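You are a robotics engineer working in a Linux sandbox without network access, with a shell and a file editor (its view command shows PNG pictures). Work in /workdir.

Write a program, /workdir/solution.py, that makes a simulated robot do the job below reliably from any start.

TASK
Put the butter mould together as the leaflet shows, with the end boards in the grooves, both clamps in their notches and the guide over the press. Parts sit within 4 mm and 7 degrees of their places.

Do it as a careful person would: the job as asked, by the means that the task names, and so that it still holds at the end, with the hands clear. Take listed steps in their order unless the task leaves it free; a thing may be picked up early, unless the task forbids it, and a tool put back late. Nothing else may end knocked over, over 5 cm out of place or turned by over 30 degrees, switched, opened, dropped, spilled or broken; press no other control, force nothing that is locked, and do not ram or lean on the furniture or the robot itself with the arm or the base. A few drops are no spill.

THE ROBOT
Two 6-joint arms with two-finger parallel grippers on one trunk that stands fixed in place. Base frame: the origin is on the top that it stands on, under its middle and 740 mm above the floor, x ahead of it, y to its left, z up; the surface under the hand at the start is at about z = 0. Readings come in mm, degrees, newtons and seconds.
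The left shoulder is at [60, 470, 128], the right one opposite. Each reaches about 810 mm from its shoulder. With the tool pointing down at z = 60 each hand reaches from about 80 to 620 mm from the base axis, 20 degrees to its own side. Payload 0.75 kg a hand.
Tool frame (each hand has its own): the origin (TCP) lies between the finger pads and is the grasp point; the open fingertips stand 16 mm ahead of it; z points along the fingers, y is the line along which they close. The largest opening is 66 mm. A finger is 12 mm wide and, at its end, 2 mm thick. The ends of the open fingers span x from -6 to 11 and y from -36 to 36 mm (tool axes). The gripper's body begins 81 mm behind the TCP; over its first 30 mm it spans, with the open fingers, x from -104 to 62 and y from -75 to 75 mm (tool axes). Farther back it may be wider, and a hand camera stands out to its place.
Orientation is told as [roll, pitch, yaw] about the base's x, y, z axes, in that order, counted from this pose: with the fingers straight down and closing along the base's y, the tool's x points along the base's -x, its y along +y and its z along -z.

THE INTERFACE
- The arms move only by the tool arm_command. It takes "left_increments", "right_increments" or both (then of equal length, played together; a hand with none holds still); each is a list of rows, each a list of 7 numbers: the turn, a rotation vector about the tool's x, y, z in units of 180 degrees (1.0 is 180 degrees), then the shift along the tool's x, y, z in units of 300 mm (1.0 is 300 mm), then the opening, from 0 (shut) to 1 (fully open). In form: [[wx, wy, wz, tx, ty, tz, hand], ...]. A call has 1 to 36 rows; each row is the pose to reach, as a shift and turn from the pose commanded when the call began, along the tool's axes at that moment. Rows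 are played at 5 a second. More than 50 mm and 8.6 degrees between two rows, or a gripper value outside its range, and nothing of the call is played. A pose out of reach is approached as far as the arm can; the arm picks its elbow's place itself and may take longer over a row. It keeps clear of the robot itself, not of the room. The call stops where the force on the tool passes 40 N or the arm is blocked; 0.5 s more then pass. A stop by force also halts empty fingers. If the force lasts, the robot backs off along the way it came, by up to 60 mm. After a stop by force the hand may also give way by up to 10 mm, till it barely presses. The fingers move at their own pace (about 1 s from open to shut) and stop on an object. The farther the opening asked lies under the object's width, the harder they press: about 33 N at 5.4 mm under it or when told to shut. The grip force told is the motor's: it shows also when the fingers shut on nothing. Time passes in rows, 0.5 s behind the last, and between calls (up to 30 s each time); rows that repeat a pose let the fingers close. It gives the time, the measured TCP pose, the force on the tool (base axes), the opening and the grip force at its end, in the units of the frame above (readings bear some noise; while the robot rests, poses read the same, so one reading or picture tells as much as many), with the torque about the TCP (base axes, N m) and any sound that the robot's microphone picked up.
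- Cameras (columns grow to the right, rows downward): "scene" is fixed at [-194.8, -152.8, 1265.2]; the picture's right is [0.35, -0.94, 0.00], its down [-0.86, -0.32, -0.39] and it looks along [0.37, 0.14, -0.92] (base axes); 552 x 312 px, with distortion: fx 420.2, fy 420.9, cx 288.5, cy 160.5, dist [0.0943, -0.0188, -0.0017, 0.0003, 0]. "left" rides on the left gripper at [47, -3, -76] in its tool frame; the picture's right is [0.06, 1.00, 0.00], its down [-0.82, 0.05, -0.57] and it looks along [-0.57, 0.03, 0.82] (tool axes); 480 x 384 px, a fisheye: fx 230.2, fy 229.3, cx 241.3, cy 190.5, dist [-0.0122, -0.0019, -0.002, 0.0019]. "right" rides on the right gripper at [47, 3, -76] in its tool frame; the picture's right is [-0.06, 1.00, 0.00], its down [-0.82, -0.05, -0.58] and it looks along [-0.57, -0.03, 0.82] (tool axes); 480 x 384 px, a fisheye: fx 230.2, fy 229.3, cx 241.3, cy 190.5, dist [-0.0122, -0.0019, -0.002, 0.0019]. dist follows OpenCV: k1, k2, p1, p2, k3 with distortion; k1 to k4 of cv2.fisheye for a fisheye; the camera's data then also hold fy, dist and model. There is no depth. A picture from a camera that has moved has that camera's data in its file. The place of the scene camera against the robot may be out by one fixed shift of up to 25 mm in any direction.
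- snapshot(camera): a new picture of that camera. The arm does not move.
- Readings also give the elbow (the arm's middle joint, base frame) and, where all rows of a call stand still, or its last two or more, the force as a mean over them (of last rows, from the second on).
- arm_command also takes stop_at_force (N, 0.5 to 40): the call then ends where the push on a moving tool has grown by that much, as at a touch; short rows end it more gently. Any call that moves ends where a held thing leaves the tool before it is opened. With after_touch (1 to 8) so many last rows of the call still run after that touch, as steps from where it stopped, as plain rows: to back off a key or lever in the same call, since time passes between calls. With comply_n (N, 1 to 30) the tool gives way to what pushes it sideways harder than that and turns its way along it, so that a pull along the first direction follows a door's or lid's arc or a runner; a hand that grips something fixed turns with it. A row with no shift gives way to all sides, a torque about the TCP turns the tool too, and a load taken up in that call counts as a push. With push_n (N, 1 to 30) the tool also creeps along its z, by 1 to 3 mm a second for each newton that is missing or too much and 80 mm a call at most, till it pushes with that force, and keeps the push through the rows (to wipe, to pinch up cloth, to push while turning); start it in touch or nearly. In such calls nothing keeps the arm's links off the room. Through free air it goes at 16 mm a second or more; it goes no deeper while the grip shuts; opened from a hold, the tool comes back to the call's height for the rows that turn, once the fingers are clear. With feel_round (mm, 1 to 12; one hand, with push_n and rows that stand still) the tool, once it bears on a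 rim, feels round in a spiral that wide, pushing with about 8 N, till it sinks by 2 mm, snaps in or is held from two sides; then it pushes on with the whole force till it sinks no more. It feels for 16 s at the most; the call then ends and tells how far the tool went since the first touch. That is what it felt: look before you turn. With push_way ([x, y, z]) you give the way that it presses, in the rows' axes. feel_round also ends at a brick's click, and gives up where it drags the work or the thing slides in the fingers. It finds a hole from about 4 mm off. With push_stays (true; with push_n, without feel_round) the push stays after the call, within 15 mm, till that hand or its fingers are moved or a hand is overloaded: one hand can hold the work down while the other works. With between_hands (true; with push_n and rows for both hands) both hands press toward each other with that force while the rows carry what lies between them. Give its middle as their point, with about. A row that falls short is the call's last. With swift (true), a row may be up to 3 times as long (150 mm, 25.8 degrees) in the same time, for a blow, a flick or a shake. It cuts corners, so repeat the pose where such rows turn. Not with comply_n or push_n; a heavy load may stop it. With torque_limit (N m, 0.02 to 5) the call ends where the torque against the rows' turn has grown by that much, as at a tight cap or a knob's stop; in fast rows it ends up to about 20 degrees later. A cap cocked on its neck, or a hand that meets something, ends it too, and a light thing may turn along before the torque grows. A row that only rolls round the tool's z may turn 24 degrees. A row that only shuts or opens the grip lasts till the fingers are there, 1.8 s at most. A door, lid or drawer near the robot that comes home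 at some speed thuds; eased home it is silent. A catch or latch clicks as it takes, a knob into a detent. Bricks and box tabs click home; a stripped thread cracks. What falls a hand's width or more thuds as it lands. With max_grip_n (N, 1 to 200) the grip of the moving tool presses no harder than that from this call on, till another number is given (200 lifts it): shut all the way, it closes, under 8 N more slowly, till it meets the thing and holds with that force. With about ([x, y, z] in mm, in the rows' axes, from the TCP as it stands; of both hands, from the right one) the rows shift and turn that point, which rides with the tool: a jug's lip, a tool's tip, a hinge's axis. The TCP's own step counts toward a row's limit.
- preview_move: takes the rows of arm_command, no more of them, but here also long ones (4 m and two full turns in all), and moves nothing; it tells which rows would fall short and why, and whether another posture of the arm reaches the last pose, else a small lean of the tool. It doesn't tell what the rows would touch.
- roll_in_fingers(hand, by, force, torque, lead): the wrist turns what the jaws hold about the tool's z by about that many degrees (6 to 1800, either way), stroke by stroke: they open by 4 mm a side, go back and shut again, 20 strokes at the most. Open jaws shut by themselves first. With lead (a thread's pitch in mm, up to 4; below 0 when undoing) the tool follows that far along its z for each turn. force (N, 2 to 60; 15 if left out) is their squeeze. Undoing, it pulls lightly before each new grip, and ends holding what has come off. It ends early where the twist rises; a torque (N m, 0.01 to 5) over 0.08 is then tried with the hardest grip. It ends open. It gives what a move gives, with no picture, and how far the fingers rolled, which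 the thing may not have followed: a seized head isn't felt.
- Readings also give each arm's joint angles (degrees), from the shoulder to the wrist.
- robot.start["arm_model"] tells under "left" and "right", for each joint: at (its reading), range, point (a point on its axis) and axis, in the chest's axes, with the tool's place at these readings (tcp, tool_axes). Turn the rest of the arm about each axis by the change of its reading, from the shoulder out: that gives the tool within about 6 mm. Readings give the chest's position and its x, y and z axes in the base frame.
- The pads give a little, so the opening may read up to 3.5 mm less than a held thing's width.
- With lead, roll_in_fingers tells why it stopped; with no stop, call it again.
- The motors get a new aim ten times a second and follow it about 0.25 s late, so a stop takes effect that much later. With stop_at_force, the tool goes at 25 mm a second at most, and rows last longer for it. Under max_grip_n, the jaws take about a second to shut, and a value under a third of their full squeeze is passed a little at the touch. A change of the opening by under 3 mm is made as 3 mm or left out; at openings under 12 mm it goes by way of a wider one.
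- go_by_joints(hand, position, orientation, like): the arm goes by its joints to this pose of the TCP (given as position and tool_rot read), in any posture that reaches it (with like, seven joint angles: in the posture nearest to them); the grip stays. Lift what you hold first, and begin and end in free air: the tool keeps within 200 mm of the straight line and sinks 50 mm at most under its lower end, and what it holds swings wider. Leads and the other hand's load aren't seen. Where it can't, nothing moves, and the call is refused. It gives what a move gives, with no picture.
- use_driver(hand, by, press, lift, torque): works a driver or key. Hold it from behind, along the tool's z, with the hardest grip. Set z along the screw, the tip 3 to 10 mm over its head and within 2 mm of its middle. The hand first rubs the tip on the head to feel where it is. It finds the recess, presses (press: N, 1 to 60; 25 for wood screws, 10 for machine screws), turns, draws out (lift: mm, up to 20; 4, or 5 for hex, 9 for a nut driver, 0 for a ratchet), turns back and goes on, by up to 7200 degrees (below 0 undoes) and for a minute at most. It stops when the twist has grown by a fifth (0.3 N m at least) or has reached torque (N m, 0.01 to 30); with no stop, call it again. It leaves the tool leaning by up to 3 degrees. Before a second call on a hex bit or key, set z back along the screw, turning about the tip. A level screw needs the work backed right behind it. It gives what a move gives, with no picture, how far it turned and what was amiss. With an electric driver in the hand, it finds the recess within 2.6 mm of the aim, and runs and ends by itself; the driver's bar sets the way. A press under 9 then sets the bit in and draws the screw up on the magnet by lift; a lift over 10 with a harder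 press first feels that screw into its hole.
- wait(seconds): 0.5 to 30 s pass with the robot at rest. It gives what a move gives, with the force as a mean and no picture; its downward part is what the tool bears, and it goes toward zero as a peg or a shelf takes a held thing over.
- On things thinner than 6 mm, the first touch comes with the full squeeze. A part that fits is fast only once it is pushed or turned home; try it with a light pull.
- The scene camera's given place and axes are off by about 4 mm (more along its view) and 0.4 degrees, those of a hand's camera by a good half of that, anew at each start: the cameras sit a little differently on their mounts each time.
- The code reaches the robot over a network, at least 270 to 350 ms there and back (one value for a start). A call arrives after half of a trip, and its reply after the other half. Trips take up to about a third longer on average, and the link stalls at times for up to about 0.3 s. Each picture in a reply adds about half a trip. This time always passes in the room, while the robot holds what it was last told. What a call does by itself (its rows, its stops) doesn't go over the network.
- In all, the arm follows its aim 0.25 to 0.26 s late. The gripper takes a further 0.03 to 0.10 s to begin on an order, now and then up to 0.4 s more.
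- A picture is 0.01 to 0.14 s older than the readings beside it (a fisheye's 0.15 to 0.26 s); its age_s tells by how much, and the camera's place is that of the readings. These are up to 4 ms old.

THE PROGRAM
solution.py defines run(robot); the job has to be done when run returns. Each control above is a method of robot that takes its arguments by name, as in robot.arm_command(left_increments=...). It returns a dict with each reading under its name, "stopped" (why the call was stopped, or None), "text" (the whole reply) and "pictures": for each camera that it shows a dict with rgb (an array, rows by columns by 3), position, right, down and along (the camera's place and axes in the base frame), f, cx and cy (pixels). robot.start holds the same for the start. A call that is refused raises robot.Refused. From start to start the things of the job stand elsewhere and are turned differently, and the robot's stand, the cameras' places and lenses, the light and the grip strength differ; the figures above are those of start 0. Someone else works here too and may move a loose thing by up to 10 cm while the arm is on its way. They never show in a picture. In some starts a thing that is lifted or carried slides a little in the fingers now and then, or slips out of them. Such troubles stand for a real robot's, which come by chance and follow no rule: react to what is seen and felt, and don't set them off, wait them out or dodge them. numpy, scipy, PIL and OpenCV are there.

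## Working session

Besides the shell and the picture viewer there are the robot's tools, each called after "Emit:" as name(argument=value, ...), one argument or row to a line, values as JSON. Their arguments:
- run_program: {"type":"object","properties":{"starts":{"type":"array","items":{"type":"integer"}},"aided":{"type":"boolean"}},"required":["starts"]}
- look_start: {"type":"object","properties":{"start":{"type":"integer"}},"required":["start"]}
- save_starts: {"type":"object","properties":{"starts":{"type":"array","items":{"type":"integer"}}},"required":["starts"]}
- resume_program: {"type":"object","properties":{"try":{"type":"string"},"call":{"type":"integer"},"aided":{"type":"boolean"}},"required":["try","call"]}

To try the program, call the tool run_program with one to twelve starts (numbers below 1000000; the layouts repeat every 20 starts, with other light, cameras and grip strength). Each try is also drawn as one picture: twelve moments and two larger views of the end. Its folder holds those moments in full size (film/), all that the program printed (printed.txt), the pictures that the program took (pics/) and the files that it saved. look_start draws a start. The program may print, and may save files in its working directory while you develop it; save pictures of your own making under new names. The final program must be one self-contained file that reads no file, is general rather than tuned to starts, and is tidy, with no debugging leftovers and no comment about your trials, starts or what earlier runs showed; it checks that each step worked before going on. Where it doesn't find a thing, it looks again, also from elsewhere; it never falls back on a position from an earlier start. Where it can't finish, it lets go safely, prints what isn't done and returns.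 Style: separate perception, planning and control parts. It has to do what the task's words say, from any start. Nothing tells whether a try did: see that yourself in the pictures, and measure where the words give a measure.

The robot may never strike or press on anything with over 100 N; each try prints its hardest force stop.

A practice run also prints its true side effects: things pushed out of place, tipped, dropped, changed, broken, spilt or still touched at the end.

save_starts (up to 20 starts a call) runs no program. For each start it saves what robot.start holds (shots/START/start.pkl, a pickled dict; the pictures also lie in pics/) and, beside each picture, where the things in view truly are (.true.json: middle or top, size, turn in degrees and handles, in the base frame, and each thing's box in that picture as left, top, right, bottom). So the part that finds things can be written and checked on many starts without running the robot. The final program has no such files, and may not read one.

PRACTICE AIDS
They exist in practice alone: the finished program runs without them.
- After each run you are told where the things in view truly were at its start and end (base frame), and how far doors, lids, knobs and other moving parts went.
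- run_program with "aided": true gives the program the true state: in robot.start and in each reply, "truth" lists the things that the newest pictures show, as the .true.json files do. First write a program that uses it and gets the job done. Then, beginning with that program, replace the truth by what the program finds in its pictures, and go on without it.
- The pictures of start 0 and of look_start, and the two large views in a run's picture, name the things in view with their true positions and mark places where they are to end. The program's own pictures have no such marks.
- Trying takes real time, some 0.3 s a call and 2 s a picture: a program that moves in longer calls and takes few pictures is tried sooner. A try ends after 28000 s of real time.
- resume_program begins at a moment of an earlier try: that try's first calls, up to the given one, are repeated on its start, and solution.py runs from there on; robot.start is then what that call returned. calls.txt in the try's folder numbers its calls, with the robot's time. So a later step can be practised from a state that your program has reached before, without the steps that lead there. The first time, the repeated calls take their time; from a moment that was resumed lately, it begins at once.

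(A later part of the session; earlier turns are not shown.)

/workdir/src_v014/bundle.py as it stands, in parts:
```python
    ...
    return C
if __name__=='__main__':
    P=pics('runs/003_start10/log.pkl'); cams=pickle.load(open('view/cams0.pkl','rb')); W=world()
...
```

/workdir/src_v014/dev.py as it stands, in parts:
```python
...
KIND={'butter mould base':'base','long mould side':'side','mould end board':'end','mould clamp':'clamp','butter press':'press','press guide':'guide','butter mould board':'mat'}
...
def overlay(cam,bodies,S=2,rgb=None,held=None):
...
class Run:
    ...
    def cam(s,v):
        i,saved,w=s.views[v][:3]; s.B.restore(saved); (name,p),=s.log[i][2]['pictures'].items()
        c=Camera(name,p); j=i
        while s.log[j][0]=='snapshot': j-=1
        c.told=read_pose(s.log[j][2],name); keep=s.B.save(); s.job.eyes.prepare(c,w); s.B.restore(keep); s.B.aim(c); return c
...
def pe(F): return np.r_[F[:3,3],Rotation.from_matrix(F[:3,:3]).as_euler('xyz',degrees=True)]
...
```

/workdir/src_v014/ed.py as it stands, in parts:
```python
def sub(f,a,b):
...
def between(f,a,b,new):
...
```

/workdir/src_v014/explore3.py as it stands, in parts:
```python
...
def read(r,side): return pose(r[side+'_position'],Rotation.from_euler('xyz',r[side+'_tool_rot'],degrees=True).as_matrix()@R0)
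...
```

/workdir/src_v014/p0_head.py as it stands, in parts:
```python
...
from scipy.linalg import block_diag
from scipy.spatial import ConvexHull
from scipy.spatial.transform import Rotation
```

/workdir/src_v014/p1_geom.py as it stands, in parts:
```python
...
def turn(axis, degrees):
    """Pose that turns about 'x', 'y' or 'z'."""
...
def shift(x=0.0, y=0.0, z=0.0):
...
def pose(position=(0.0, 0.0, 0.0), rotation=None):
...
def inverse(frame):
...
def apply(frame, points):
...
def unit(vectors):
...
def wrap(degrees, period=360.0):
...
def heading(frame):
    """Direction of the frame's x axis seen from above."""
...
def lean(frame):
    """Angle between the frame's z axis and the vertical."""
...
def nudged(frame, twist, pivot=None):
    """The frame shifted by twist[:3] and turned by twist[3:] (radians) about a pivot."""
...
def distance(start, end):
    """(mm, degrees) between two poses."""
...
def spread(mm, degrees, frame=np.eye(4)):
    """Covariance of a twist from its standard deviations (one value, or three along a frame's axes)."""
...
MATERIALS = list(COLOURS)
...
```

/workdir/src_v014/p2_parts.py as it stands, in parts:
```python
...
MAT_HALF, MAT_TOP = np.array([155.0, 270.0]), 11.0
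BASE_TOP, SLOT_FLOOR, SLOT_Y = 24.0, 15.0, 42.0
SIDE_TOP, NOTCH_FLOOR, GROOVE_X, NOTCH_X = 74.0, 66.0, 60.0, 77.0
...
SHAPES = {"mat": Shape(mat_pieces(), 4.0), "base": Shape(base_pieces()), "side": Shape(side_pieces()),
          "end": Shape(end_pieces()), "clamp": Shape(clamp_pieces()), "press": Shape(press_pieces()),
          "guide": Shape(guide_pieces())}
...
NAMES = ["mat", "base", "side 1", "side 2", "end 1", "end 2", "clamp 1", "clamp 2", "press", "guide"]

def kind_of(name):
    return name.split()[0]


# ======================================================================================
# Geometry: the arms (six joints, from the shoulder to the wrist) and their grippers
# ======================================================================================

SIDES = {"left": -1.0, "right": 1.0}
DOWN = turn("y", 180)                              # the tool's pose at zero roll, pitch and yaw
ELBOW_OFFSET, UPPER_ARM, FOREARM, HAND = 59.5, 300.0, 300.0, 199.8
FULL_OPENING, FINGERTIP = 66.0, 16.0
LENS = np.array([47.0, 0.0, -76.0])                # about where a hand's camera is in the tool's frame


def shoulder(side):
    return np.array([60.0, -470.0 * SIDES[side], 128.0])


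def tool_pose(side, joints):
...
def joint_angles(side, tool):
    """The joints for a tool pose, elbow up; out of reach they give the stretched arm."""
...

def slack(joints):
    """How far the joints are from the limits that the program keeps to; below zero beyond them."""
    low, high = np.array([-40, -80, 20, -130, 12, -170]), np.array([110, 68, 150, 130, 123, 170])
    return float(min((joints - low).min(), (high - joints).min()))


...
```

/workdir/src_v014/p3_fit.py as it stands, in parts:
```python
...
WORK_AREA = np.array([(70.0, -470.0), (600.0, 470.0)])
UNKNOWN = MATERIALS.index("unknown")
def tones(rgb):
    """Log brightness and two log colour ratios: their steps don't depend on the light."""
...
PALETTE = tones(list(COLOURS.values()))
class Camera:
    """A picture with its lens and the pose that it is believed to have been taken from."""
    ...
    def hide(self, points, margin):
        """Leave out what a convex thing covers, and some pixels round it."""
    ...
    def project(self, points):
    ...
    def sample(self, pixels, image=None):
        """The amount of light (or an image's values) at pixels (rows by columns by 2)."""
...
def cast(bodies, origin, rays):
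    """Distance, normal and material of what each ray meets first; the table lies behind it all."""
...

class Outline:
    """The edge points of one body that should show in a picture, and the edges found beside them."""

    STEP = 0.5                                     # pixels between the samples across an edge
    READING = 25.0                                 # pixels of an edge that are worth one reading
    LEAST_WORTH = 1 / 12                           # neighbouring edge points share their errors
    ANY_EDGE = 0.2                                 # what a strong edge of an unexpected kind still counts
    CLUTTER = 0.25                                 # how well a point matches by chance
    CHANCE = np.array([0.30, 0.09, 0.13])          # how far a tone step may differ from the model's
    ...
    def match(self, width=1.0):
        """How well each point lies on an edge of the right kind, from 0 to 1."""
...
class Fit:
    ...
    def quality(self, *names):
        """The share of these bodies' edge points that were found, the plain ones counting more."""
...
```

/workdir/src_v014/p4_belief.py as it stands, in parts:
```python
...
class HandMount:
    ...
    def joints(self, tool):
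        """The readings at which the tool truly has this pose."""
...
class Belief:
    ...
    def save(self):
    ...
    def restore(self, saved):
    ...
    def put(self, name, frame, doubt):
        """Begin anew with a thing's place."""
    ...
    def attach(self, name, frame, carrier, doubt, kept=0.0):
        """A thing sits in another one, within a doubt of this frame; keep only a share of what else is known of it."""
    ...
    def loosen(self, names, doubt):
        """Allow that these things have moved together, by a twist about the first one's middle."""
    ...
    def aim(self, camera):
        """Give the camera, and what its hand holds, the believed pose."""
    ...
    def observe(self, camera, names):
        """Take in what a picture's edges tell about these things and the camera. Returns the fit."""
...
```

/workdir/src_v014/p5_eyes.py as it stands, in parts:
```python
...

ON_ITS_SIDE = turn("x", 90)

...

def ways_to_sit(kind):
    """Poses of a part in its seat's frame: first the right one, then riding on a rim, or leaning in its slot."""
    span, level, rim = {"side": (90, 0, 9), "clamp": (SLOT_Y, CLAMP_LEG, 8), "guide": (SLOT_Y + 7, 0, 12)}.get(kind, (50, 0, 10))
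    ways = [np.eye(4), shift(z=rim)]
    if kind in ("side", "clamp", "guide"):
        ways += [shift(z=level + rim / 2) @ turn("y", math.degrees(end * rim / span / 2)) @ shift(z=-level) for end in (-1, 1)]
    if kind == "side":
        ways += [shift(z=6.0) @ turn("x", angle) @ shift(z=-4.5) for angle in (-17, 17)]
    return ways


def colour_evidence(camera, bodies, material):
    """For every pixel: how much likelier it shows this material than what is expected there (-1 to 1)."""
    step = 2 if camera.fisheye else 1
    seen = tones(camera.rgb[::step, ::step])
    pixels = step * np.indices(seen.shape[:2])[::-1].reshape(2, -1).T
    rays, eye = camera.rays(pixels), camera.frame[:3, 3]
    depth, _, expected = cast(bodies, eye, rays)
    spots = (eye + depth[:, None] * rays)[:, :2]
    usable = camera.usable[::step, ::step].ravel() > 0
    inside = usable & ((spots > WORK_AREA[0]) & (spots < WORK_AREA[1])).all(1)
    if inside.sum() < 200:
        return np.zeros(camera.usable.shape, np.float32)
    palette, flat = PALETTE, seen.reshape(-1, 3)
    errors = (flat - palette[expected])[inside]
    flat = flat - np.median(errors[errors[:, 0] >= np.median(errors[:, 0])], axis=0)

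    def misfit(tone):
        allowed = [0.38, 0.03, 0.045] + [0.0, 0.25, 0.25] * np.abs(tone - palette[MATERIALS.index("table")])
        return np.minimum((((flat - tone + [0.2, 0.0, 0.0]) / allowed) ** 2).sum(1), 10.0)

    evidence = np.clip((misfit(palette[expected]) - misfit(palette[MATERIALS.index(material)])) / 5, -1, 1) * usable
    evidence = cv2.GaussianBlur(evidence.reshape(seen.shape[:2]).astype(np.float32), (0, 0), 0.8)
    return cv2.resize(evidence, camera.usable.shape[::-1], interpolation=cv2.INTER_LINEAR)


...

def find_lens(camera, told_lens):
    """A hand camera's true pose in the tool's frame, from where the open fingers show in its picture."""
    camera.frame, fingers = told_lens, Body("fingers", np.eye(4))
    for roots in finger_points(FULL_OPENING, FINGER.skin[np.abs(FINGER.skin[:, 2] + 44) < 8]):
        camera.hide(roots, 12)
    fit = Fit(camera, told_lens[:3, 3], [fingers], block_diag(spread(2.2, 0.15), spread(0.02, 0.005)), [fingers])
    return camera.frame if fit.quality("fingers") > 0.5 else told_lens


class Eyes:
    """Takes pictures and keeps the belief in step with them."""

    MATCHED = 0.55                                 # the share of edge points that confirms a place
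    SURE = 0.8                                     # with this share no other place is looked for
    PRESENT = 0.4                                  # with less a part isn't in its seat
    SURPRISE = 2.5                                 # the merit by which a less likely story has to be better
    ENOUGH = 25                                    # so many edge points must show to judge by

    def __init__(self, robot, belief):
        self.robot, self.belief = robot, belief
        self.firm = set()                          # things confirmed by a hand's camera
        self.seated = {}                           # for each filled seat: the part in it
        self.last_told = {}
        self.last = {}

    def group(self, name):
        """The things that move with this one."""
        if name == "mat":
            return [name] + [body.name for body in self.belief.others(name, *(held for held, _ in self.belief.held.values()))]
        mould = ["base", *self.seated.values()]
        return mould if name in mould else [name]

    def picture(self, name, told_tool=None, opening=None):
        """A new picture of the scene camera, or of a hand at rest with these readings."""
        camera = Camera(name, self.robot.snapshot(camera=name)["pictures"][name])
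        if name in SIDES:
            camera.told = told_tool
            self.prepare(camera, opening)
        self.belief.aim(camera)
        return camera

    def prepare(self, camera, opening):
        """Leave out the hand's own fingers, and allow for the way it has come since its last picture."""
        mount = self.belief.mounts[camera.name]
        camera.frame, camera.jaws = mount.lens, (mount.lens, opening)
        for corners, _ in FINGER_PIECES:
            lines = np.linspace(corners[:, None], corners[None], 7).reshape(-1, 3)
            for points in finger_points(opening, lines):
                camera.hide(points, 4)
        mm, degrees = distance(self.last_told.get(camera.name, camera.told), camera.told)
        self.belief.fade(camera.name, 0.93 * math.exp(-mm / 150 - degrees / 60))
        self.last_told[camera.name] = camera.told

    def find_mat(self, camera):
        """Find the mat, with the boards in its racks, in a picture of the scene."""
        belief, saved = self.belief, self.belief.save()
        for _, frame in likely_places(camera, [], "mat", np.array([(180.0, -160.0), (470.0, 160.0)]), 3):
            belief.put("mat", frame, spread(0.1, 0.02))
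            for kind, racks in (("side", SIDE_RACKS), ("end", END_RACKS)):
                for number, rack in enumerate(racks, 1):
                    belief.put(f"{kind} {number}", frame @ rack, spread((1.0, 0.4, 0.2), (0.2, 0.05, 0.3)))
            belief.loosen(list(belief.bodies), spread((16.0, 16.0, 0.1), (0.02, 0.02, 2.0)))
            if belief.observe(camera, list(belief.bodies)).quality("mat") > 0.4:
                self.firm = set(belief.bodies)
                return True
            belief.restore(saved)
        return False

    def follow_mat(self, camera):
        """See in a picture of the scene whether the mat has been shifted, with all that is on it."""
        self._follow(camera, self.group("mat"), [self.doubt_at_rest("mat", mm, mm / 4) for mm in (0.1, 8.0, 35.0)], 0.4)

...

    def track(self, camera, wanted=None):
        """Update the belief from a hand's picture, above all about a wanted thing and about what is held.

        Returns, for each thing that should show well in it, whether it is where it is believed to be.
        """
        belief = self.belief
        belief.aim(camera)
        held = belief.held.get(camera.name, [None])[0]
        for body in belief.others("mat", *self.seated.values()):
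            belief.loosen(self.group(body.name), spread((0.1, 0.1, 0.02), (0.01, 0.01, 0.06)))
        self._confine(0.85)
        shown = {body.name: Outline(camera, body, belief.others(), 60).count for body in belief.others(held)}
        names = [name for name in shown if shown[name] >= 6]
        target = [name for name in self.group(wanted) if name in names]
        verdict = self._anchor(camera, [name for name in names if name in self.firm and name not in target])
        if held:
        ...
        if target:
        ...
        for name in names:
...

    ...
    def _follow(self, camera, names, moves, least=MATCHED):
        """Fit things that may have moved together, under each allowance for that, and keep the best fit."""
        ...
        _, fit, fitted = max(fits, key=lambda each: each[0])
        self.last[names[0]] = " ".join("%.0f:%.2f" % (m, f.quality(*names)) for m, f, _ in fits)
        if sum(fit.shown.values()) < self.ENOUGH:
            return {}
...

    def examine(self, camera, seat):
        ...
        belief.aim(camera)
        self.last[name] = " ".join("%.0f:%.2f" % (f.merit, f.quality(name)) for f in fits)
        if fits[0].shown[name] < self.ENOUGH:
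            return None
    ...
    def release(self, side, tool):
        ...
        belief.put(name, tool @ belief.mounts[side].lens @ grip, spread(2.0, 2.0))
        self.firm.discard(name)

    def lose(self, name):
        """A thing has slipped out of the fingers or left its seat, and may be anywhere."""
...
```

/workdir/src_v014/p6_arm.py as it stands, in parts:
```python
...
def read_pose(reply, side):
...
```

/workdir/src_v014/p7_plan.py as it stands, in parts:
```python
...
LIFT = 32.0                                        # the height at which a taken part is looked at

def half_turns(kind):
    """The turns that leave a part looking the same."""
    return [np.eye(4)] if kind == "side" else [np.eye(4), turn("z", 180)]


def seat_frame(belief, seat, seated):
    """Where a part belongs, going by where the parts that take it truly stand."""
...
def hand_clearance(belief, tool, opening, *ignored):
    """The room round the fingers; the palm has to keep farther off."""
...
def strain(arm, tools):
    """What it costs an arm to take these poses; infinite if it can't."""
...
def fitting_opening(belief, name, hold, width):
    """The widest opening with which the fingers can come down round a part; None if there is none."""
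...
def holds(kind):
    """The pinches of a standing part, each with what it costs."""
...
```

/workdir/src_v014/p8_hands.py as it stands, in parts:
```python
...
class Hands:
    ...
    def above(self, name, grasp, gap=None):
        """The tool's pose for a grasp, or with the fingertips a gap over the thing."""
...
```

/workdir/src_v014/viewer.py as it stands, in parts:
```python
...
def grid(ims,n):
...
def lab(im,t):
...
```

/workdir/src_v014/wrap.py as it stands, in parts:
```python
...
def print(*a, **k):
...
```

View /workdir/view/a.png

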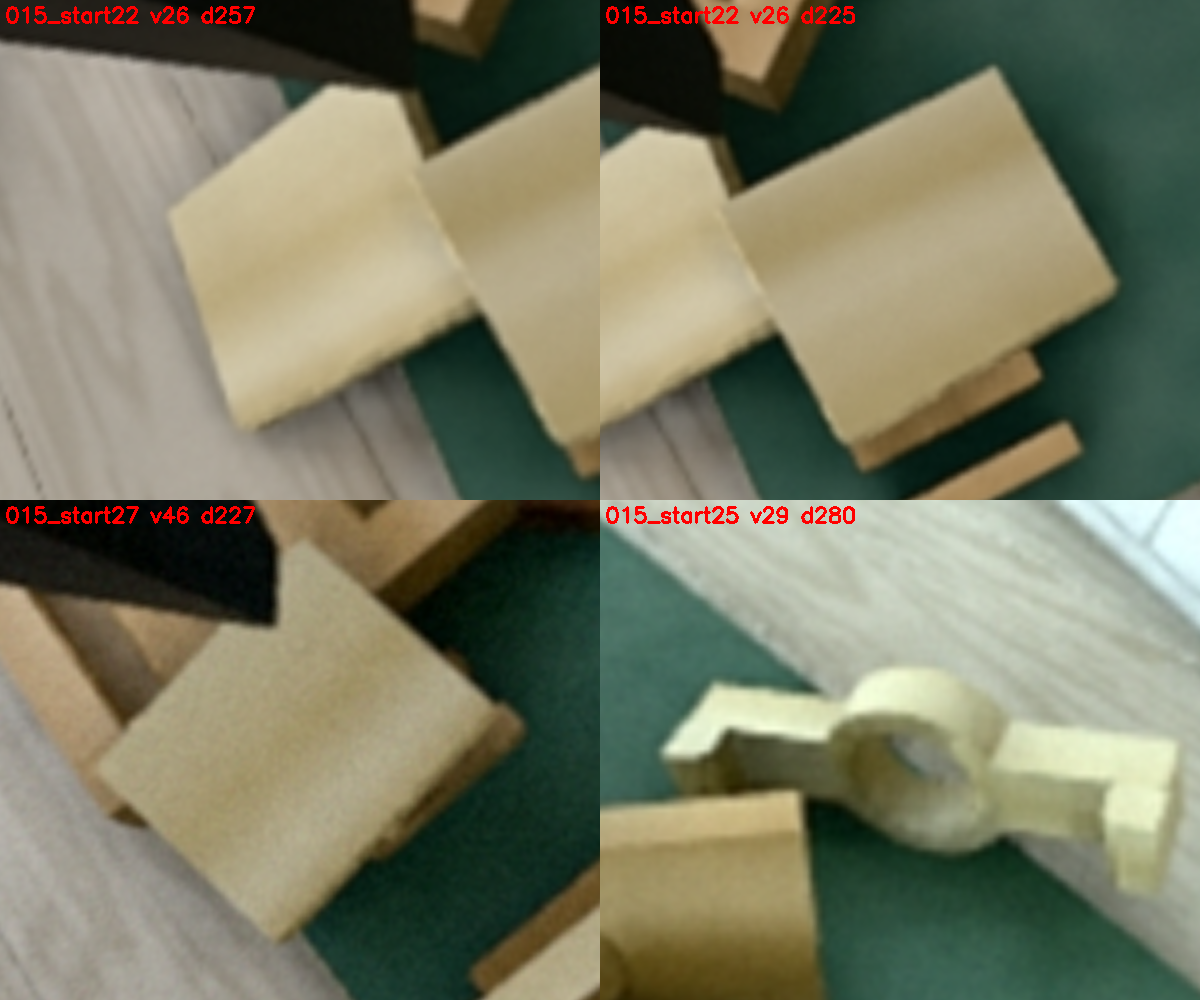

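```bash
cd /workdir && export OMP_NUM_THREADS=1; cat > /tmp/t.py <<'E'
exec(open('src/dev.py').read())
R=Run('014_start73'); B=R.B
for v in (60,66,72):
    B.restore(R.views[v][1]); seated=R.views[v][3][2]; seat=[s for s in('clamp -x','clamp +x') if s not in seated][0]
    f=seat_frame(B,seat,seated); name='clamp 2'; print(v,seat,pe(f),pe(B[name].frame))
    for arm in R.job.arms.values():
        for hold,cost in holds('clamp'):
            a=strain(arm,[shift(z=up)@B[name].frame@hold for up in(0,LIFT+15)])
            for half in half_turns('clamp'):
                b=strain(arm,[f@shift(z=up)@half@hold for up in(0,46)])
                if b<np.inf and a<np.inf: print('  ',arm.side,pe(hold@inverse(DOWN))[3:].round(),'%.1f %.1f'%(a,b),'seat room %.2f'%hand_clearance(B,f@half@hold,25,name),fitting_opening(B,name,hold,14))
E
python3 /tmp/t.py | awk 'NR<=60' | cut -c1-140
```

```text
60 clamp +x [ 143.2    90.23   72.11   -0.03   -0.33 -153.41] [ 206.3  -324.94   -0.44    0.13    0.02  155.89]
   right [  0. -42.   0.] 4.7 3.9 seat room -47.36 54
   right [  0. -36.   0.] 4.3 3.5 seat room -38.08 54
   right [  0. -30.   0.] 4.6 3.1 seat room -27.11 54
   right [  0. -24.   0.] 5.2 2.8 seat room -14.61 54
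   right [  0. -18.   0.] 5.9 2.5 seat room -0.73 54
   right [  0. -12.   0.] 7.0 3.7 seat room -0.22 54
   right [  0.  12. 180.] 6.2 4.5 seat room -40.44 54
   right [  0.  18. 180.] 5.0 3.2 seat room -53.84 54
   right [  0.  24. 180.] 4.1 3.3 seat room -57.31 54
   right [  0.  30. 180.] 3.5 3.5 seat room -57.31 54
   right [  0.  36. 180.] 3.1 3.8 seat room -57.00 54
   right [  0.  42. 180.] 2.7 4.1 seat room -54.82 54
66 clamp +x [ 143.65   90.35   72.11   -0.14   -0.31 -153.32] [ 250.8  -204.34    9.94   -0.21   -0.22  178.68]
   right [  0. -42.   0.] 3.9 3.9 seat room -46.78 54
   right [  0. -36.   0.] 3.7 3.5 seat room -37.55 54
   right [  0. -30.   0.] 3.4 3.1 seat room -26.60 54
   right [  0. -24.   0.] 3.2 2.8 seat room -14.12 54
   right [  0. -18.   0.] 2.9 2.5 seat room -0.50 54
   right [  0. -12.   0.] 2.7 3.6 seat room -0.04 54
   right [ 0. 12.  0.] 2.8 4.4 seat room -40.03 54
   right [ 0. 18.  0.] 2.9 3.2 seat room -53.58 54
   right [ 0. 24.  0.] 3.1 3.3 seat room -56.94 54
   right [ 0. 30.  0.] 3.2 3.5 seat room -56.96 54
   right [ 0. 36.  0.] 3.4 3.8 seat room -57.56 54
   right [ 0. 42.  0.] 3.6 4.1 seat room -55.32 54
   right [  0. -42. 180.] 4.2 3.9 seat room -46.78 54
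   right [  0. -36. 180.] 3.8 3.5 seat room -37.55 54
   right [  0. -30. 180.] 3.4 3.1 seat room -26.60 54
   right [  0. -24. 180.] 3.0 2.8 seat room -14.12 54
   right [  0. -18. 180.] 2.7 2.5 seat room -0.50 54
   right [  0. -12. 180.] 2.4 3.6 seat room -0.04 54
   right [  0.  12. 180.] 1.6 4.4 seat room -40.03 54
   right [  0.  18. 180.] 1.5 3.2 seat room -53.58 54
   right [  0.  24. 180.] 1.4 3.3 seat room -56.94 54
   right [  0.  30. 180.] 1.5 3.5 seat room -56.96 54
   right [  0.  36. 180.] 1.7 3.8 seat room -57.56 54
   right [  0.  42. 180.] 1.9 4.1 seat room -55.32 None
72 clamp +x [ 143.79   90.45   72.21   -0.21   -0.22 -153.39] [ 251.39 -204.25    9.91    0.29   -0.24  178.25]
   right [  0. -42.   0.] 3.8 3.9 seat room -46.84 54
   right [  0. -36.   0.] 3.6 3.5 seat room -37.62 54
   right [  0. -30.   0.] 3.3 3.1 seat room -26.69 54
   right [  0. -24.   0.] 3.1 2.8 seat room -14.23 54
   right [  0. -18.   0.] 2.9 2.5 seat room -0.43 54
   right [  0. -12.   0.] 2.7 3.5 seat room 0.03 54
   right [ 0. 12.  0.] 2.8 4.3 seat room -40.16 54
   right [ 0. 18.  0.] 2.9 3.2 seat room -53.67 54
   right [ 0. 24.  0.] 3.0 3.3 seat room -56.99 54
   right [ 0. 30.  0.] 3.2 3.5 seat room -56.95 54
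   right [ 0. 36.  0.] 3.3 3.8 seat room -57.60 54
   right [ 0. 42.  0.] 3.5 4.1 seat room -55.40 54
   right [  0. -42. 180.] 4.0 3.9 seat room -46.84 54
   right [  0. -36. 180.] 3.7 3.5 seat room -37.62 54
   right [  0. -30. 180.] 3.3 3.1 seat room -26.69 54
   right [  0. -24. 180.] 3.0 2.8 seat room -14.23 54
   right [  0. -18. 180.] 2.7 2.5 seat room -0.43 54
   right [  0. -12. 180.] 2.4 3.5 seat room 0.03 54
   right [  0.  12. 180.] 1.6 4.3 seat room -40.16 54
   right [  0.  18. 180.] 1.5 3.2 seat room -53.67 54
   right [  0.  24. 180.] 1.4 3.3 seat room -56.99 54
```

```bash
cd /workdir && grep -l "find_again \['base'\]" runs/01[0-4]*/trace.txt; cat src/ed.py; cat > /tmp/e1.py <<'E'
exec(open('src/ed.py').read())
sub('src/p0_head.py','from scipy.spatial import ConvexHull','from scipy.optimize import linprog\nfrom scipy.spatial import ConvexHull')
sub('src/p2_parts.py','''def kind_of(name):
    return name.split()[0]
''','''def kind_of(name):
    return name.split()[0]


def half_turns(kind):
    """The turns that leave a part looking the same."""
    return [np.eye(4)] if kind == "side" else [np.eye(4), turn("z", 180)]


def resting_poses(kind):
    """The ways a thing may stand or lie on z = 0, with its middle over the origin; the upright one first."""
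    shape, poses = SHAPES[kind], [np.eye(4)]
    tipped = {"side": (("x", 90), ("x", -90)), "end": (("x", 90),), "clamp": (("x", 90), ("x", 180)),
              "press": (("x", 104), ("y", 116)), "guide": (("x", 43), ("x", 90), ("x", 180))}
    for rotation in (turn(*way) for way in tipped.get(kind, ())):
        poses.append(shift(*-apply(rotation, shape.middle)[:2], -apply(rotation, shape.corners)[:, 2].min()) @ rotation)
    return poses
''')
sub('src/p7_plan.py','''def half_turns(kind):
    """The turns that leave a part looking the same."""
    return [np.eye(4)] if kind == "side" else [np.eye(4), turn("z", 180)]


''','')
sub('src/p2_parts.py','''def slack(joints):''','''def arm_hulls(side, joints):
    """Sets of points whose convex hulls together cover an arm."""
    top, tool = shoulder(side), tool_pose(side, joints)
    elbow = apply(pose(top) @ turn("z", SIDES[side] * joints[0]) @ turn("y", joints[1]), (ELBOW_OFFSET, 0, UPPER_ARM))
    line = [top * (1, 1, 0), top, elbow, *apply(tool, [(0, 0, -HAND), (0, 0, -45)])]
    ball = unit(np.array(list(itertools.product((-1.0, 0.0, 1.0), repeat=3))))
    return [centre + radius * ball for start, end, radius in zip(line, line[1:], (85, 52, 48, 68))
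            for centre in np.linspace(start, end, 7)]


def slack(joints):''')
sub('src/p3_fit.py','''class Outline:''','''def heights_under(bodies, points):
    """The height of whatever shows at these points from straight above."""
    eye = np.array([*WORK_AREA.mean(0), 2e4])
    rays = unit(points.reshape(-1, 3) * (1, 1, 0) - eye)
    return np.maximum(eye[2] + cast(bodies, eye, rays)[0] * rays[:, 2], 0.0).reshape(points.shape[:-1])


class Outline:''')
between('src/p5_eyes.py','ON_ITS_SIDE = turn','def ways_to_sit','')
between('src/p5_eyes.py','def colour_evidence','def find_lens','''class Stain:
    """Where a picture shows the colour of a kind of thing, though the known bodies would show another."""

    def __init__(self, camera, bodies, kind):
        self.camera, self.bodies, self.step = camera, bodies, 2 if camera.fisheye else 1
        seen = tones(camera.rgb[::self.step, ::self.step])
        self.rays = camera.rays(self.step * np.indices(seen.shape[:2])[::-1].reshape(2, -1).T)
        self.depth, _, expected = cast(bodies, camera.frame[:3, 3], self.rays)
        self.usable = camera.usable[::self.step, ::self.step] > 0
        known = self.usable.ravel() & (expected != UNKNOWN)
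        seen, expected = seen.reshape(-1, 3), PALETTE[expected]
        if known.any():
            errors = (seen - expected)[known]
            seen = seen - np.median(errors[errors[:, 0] >= np.median(errors[:, 0])], axis=0)
        own = PALETTE[MATERIALS.index("felt") if kind == "mat" else SHAPES[kind].material[0]]
        self.evidence, self.most = (self._evidence(tone, own, expected) for tone in (seen, own))
        self.image = cv2.resize(self.evidence, camera.usable.shape[::-1], interpolation=cv2.INTER_LINEAR)

    def _evidence(self, seen, own, expected):
        """For every pixel: how much likelier it shows the thing than what is expected there, from -1 to 1."""
        misfits = []
        for tone in (expected, own):
            allowed = [0.38, 0.03, 0.045] + [0.0, 0.25, 0.25] * np.abs(tone - PALETTE[MATERIALS.index("table")])
            misfits.append(np.minimum((((seen - tone + [0.2, 0.0, 0.0]) / allowed) ** 2).sum(-1), 10.0))
        evidence = np.clip((misfits[0] - misfits[1]) / 5, -1, 1).reshape(self.usable.shape) * self.usable
        return cv2.GaussianBlur(evidence.astype(np.float32), (0, 0), 0.8)

    def cover(self, body):
        """How well a body there would explain the colour: it should show on the body and not round it."""
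        own = cast([body], self.camera.frame[:3, 3], self.rays)[0] < self.depth - 0.5
        own = own.reshape(self.usable.shape).astype(np.uint8)
        wide, near = (cv2.dilate(own, np.ones((size, size), np.uint8)) for size in (9, 5))
        own, ring = (own > 0) & self.usable, (wide > near) & self.usable
        if not (own.any() and ring.any()):
            return 0.0
        return self.evidence[own].mean() / max(self.most[own].mean(), 0.4) - np.maximum(self.evidence[ring], 0).mean()


def likely_places(stain, kind, area, count):
    """The frames in an area at which most of a thing's colour shows, the best first."""
    shape, camera = SHAPES[kind], stain.camera
    step = 12.0 if kind == "mat" else 6.0
    spots = np.stack(np.meshgrid(*(np.arange(low, high, step) for low, high in area.T), [0.0]), -1)[:, :, 0]
    floor = heights_under(stain.bodies, spots)
    spots[..., 2] = cv2.medianBlur(floor.astype(np.float32), 5)
    spots = spots.reshape(-1, 3)
    for mat in (body for body in stain.bodies if body.kind == "mat"):
        near = cv2.dilate(stain.image, np.ones((31, 31) if camera.fisheye else (9, 9), np.uint8))
        near = camera.sample(camera.project(spots + (0, 0, 12))[None], near)[0] > 0.3
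        spots = spots[near & (apply(inverse(mat.frame), spots)[:, 0] < LEAFLET_X)]
    if not len(spots):
        return []
    skin = shape.skin[np.random.default_rng(0).permutation(len(shape.skin))[:150 if kind == "mat" else 70]]
    turned = [turn("z", yaw) @ rest for rest in resting_poses(kind)
              for yaw in (range(-24, 25, 3) if kind == "mat" else range(0, 360, 10))]
    scores = np.array([camera.sample(camera.project(spots[:, None] + apply(frame, skin)), stain.image).mean(1)
                       for frame in turned])
    places = []
    for way, spot in zip(*np.unravel_index(np.argsort(-scores, axis=None)[:1500], scores.shape)):
        frame = pose(spots[spot]) @ turned[way]
        if scores[way, spot] < 0.1 or len(places) == count:
            break
        if not any(np.abs(apply(frame @ half, skin[:12]) - apply(other, skin[:12])).max() < 24
                   for other in places for half in half_turns(kind)):
            places.append(frame)
    return places


def ways_to_rest(bodies, kind, frame):
    """A frame itself, unless the thing would be deep in another; and lowered and tilted onto what lies under it."""
    shape = SHAPES[kind]
    points, middle = apply(frame, shape.skin), apply(frame, shape.middle)
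    slopes = np.column_stack([np.ones(len(points)), (points - middle)[:, :2]])
    room = points[:, 2] - heights_under(bodies, points)
    rise, along_x, along_y = linprog((1, 0, 0), -slopes, room, bounds=[(None, None), (-0.6, 0.6), (-0.6, 0.6)]).x
    settled = nudged(frame, np.array([0, 0, rise, math.atan(along_y), -math.atan(along_x), 0]), middle)
    if max(distance(frame, settled)) < 3.0:
        return [frame]
    return [frame, settled] if np.mean(room < -4.0) < 0.25 else [settled]


''')
sub('src/p2_parts.py','''BASE_TOP, SLOT_FLOOR''','''LEAFLET_X = 215.0                                  # the leaflet stands beyond this, in the mat's frame
BASE_TOP, SLOT_FLOOR''')
between('src/p5_eyes.py','class Eyes:','    def group(','''class Eyes:
    """Takes pictures and keeps the belief in step with them."""

    MATCHED = 0.55                                 # the share of edge points that confirms a place
    SURE = 0.8                                     # with this share no other place is looked for
    PRESENT = 0.4                                  # with less a thing isn't there
    FOUND = 0.27                                   # the least product of this share and the cover of its colour
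    SURPRISE = 2.5                                 # the merit by which a less likely story has to be better
    ENOUGH = 25                                    # so many edge points must show to judge by

    def __init__(self, robot, belief):
        self.robot, self.belief = robot, belief
        self.firm = set()                          # things confirmed by a hand's camera
        self.seated = {}                           # for each filled seat: the part in it
        self.match = {}                            # for each thing: the share of its edges in the last fit
        self.stood = {}                            # for a thing that went missing: where it last was upright
        self.last_told = {}                        # for each hand: its pose at the last picture

''')
between('src/p5_eyes.py','    def picture(','    def prepare(','''    def snapshot(self, name):
        return Camera(name, self.robot.snapshot(camera=name)["pictures"][name])

    def scene_picture(self, joints):
        """A new picture of the scene camera, without what the arms cover at these readings."""
        camera = self.snapshot("scene")
        self.belief.aim(camera)
        for side in SIDES:
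            for points in arm_hulls(side, joints[side]):
                if apply(inverse(camera.frame), points)[:, 2].min() > 0:
                    camera.hide(points, 2)
        return camera

    def hand_picture(self, side, told_tool, opening):
        """A new picture of a hand at rest with these readings."""
        camera = self.snapshot(side)
        camera.told = told_tool
        self.prepare(camera, opening)
        self.belief.aim(camera)
        return camera

''')
sub('src/p5_eyes.py','''for _, frame in likely_places(camera, [], "mat", np.array([(180.0, -160.0), (470.0, 160.0)]), 3):''',
 '''for frame in likely_places(Stain(camera, [], "mat"), "mat", np.array([(180.0, -160.0), (470.0, 160.0)]), 3):''')
sub('src/p5_eyes.py','''.quality("mat") > 0.4:''','''.quality("mat") > self.PRESENT:''')
between('src/p5_eyes.py','    def follow_mat(','    def track(','''    def take_stock(self, camera):
        """See in a picture of the scene whether the mat has been shifted, and which loose parts have left their places."""
        self._follow(camera, self.group("mat"), [self.doubt_at_rest("mat", mm, mm / 4) for mm in (0.1, 8.0, 35.0)], self.PRESENT)
        for body in self.belief.others("mat", *self.group("base")):
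            if not self._follow(camera, [body.name], [self.doubt_at_rest(body.name, 1.5, 1.5)], self.PRESENT).get(body.name, True):
                if self.match[body.name] < self.PRESENT:
                    self.lose(body.name)

    def find(self, camera, name, around=None, radius=130.0):
        """Search a picture for a thing, everywhere or round a point. If it isn't found nothing changes."""
        belief, kind, group = self.belief, kind_of(name), self.group(name)
        belief.aim(camera)
        saved, others = belief.save(), belief.others(*group)
        riders = {part: inverse(belief[name].frame) @ belief[part].frame for part in group[1:]}
        area = WORK_AREA if around is None else np.clip(around[:2] + [[-radius], [radius]], *(WORK_AREA + [[0], [-12]])) + [[0], [12]]
        stain = Stain(camera, others, kind)

        def attempt(frame):
            belief.put(name, frame, spread(0.2, 0.1))
            for part, place in riders.items():
                belief.attach(part, frame @ place, name, spread(0.5, 0.3))
            belief.loosen(group, self.doubt_at_rest(name, 5.0, 6.0))
            fit = belief.observe(camera, group)
            share = fit.quality(*group) * (sum(fit.shown.values()) >= 3 * self.ENOUGH)
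            result = (share * stain.cover(belief[name]) if share > self.PRESENT else 0.0, share, belief[name].frame, belief.save())
            belief.restore(saved)
            belief.aim(camera)
            return result

        frames = [way for frame in likely_places(stain, kind, area, 6) for way in ways_to_rest(others, kind, frame)]
        attempts = sorted(map(attempt, frames), key=lambda each: -each[0] * each[1])
        attempts += [attempt(frame) for merit, share, frame, _ in attempts[:2] if merit > 0 and share < 0.9]
        merit, self.match[name], _, fitted = max(attempts, key=lambda each: each[0] * each[1], default=(0.0,) * 4)
        if merit < self.FOUND:
            return False
        self._note_standing(name)
        belief.restore(fitted)
        belief.loosen(group, self.doubt_at_rest(name, 2.0, 2.0))
        self.firm -= set(group)
        if kind == "end" and name in self.stood:
            self._turn_foot_back(belief[name])
        return True

    def _note_standing(self, name):
        if name in self.belief.bodies and lean(self.belief[name].frame) < 30:
            self.stood[name] = self.belief[name].middle

    def _turn_foot_back(self, body):
        """An end board looks the same both ways up; when it falls over, its foot stays nearer to where it stood."""
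        if body.frame[:3, 2] @ (unit((body.middle - self.stood[body.name]) * (1, 1, 0)) + (0, 0, 1)) < 0:
            body.frame = body.frame @ pose(body.shape.middle) @ turn("y", 180) @ pose(-body.shape.middle)

    def doubt_at_rest(self, name, mm, degrees):
        """A thing that stands or lies flat on a level surface can only slide and turn; otherwise it may also lean."""
        body = self.belief[name]
        if len(self.group(name)) == 1:
            points = apply(body.frame, body.shape.skin)
            feet = points[points[:, 2] < points[:, 2].min() + 8.0][::2]
            floor = heights_under(self.belief.others(name), feet[:, None] + [(-6, -6, 0), (-6, 6, 0), (6, -6, 0), (6, 6, 0)])
            if np.ptp(floor) > 2.0 or abs(wrap(lean(body.frame), 90)) > 3.0 or abs(feet[:, 2].min() - floor.mean()) > 4.0:
                return spread((mm, mm, 0.5 * mm), (0.7 * degrees, 0.7 * degrees, degrees))
        return spread((mm, mm, 0.06 * mm), (0.03 * degrees, 0.03 * degrees, degrees))

''')
sub('src/p5_eyes.py','''        self.last[names[0]] = " ".join("%.0f:%.2f" % (m, f.quality(*names)) for m, f, _ in fits)
''','''        self.match[names[0]] = fit.quality(*names)
''')
sub('src/p5_eyes.py','''        self.last[name] = " ".join("%.0f:%.2f" % (f.merit, f.quality(name)) for f in fits)
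''','')
sub('src/p5_eyes.py','''        self.firm.discard(name)
        del self.belief.bodies[name]''','''        self.firm.discard(name)
        self._note_standing(name)
        del self.belief.bodies[name]''')
E
python3 /tmp/e1.py; cat > src/t_fall.py <<'E'
exec(open('src/dev.py').read())
import os
def last_state(path):
    R=Run(path); B,E=R.B,R.E; B.restore(R.views[-1][1]); i=max(i for i,(k,kw,r) in enumerate(R.log) if k=='snapshot' and kw['camera']=='scene')
    class Rb:
        def snapshot(s,camera): return R.log[i][2]
    E.robot=Rb(); r=[r for k,_,r in R.log[:i] if k!='snapshot'][-1]
    c=E.scene_picture({s:joint_angles(s,read_pose(r,s)) for s in SIDES}); return R,c,R.things(i)
def err(B,n,things,G):
    b=B[n]; p=apply(G@b.frame,(0,0,b.shape.high[2]/2)); t=min((t for t in things if KIND.get(t['name'])==b.kind),key=lambda t:np.linalg.norm(t['centre']-p))
    return 'd%.0f lean %.0f/%d'%(np.linalg.norm(t['centre']-p),lean(b.frame),t['tilt'])
if __name__=='__main__':
  ims=[]
  for path in sys.argv[1:]:
    R,c,things=last_state(path); B,E=R.B,R.E
    m=[t for t in R.things(0) if KIND.get(t['name'])=='mat'][0]; G=lambda: shift(*m['centre'][:2])@turn('z',wrap(m['yaw']+90,180))@inverse(shift(*B['mat'].frame[:2,3])@turn('z',heading(B['mat'].frame)))
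    E.take_stock(c); lost=[n for n in NAMES if n not in B.bodies]; print(path,'lost',lost)
    for n in lost:
        t0=time.time(); ok=E.find(c,n); print('  scene',n,ok,'q%.2f'%E.match[n],err(B,n,things,G()) if ok else '','%.1fs'%(time.time()-t0),flush=True)
    B.aim(c); x,y=c.project(np.array([300.,0,0])).astype(int); im=overlay(c,B.others(),3)
    ims.append(lab(cv2.resize(np.pad(im,((450,450),(450,450),(0,0)))[3*y+450-330:3*y+450+330,3*x+450-390:3*x+450+390],None,fx=.9,fy=.9,interpolation=cv2.INTER_AREA),path))
    pickle.dump(B.save(),open(f'/tmp/{path}.pkl','wb'))
  cv2.imwrite('view/a.png',grid(ims,2))
E
export OMP_NUM_THREADS=1; python3 src/t_fall.py 015_start21 015_start22 015_start25 015_start27
```

```text
def sub(f,a,b):
    f='/workdir/src/'+f; s=open(f).read(); assert s.count(a)==1,(f,a,s.count(a)); open(f,'w').write(s.replace(a,b))
def between(f,a,b,new):
    f='/workdir/src/'+f; s=open(f).read(); i=s.index(a); j=s.index(b,i) if b else len(s); open(f,'w').write(s[:i]+new+s[j:])Traceback (most recent call last):
  File "/tmp/e1.py", line 2, in <module>
    sub('src/p0_head.py','from scipy.spatial import ConvexHull','from scipy.optimize import linprog\nfrom scipy.spatial import ConvexHull')
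    ~~~^^^^^^^^^^^^^^^^^^^^^^^^^^^^^^^^^^^^^^^^^^^^^^^^^^^^^^^^^^^^^^^^^^^^^^^^^^^^^^^^^^^^^^^^^^^^^^^^^^^^^^^^^^^^^^^^^^^^^^^^^^^^^^^^^^^^
  File "<string>", line 2, in sub
FileNotFoundError: [Errno 2] No such file or directory: '/workdir/src/src/p0_head.py'
Traceback (most recent call last):
  File "/workdir/src/t_fall.py", line 15, in <module>
    R,c,things=last_state(path); B,E=R.B,R.E
               ~~~~~~~~~~^^^^^^
  File "/workdir/src/t_fall.py", line 8, in last_state
    c=E.scene_picture({s:joint_angles(s,read_pose(r,s)) for s in SIDES}); return R,c,R.things(i)
      ^^^^^^^^^^^^^^^
AttributeError: 'Eyes' object has no attribute 'scene_picture'
```

```bash
cd /workdir && sed -i "s#'src/p#'p#g" /tmp/e1.py && python3 /tmp/e1.py; export OMP_NUM_THREADS=1; python3 src/t_fall.py 015_start21 015_start22 015_start25 015_start27
```

```text
015_start21 lost ['side 1', 'side 2', 'end 1', 'end 2', 'clamp 1', 'press', 'guide']
  scene side 1 True q0.65 d20 lean 17/90 2.5s
  scene side 2 True q0.69 d16 lean 17/90 3.3s
  scene end 1 True q0.99 d3 lean 11/12 1.6s
  scene end 2 True q0.80 d222 lean 0/0 1.9s
  scene clamp 1 True q0.91 d7 lean 172/0 1.9s
  scene press True q0.89 d12 lean 8/7 3.9s
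  scene guide True q0.85 d6 lean 173/43 3.7s
015_start22 lost ['side 1', 'side 2', 'end 1', 'end 2', 'clamp 1', 'press', 'guide']
  scene side 1 False q0.32  2.7s
  scene side 2 False q0.32  2.6s
  scene end 1 True q0.58 d17 lean 41/78 1.4s
  scene end 2 True q0.81 d28 lean 62/90 1.7s
  scene clamp 1 True q0.93 d15 lean 0/90 1.5s
  scene press True q0.89 d3 lean 0/0 3.0s
  scene guide True q0.88 d1 lean 0/0 2.5s
015_start25 lost ['side 1', 'side 2', 'end 1', 'end 2', 'clamp 1', 'press', 'guide']
  scene side 1 True q0.73 d48 lean 4/0 3.1s
  scene side 2 False q0.60  2.8s
  scene end 1 True q0.98 d2 lean 1/0 1.3s
  scene end 2 True q0.97 d1 lean 0/0 1.3s
  scene clamp 1 True q0.59 d315 lean 180/90 1.4s
  scene press True q0.80 d20 lean 80/87 3.1s
  scene guide True q0.92 d1 lean 90/90 2.5s
015_start27 lost ['side 1', 'side 2', 'end 1', 'end 2', 'clamp 1', 'clamp 2', 'press', 'guide']
  scene side 1 True q0.57 d282 lean 90/0 4.7s
  scene side 2 False q0.47  4.7s
  scene end 1 False q0.29  2.6s
  scene end 2 False q0.29  2.4s
  scene clamp 1 False q0.08  2.2s
  scene clamp 2 False q0.08  2.3s
  scene press True q0.60 d237 lean 3/104 4.5s
  scene guide False q0.33  4.4s
```

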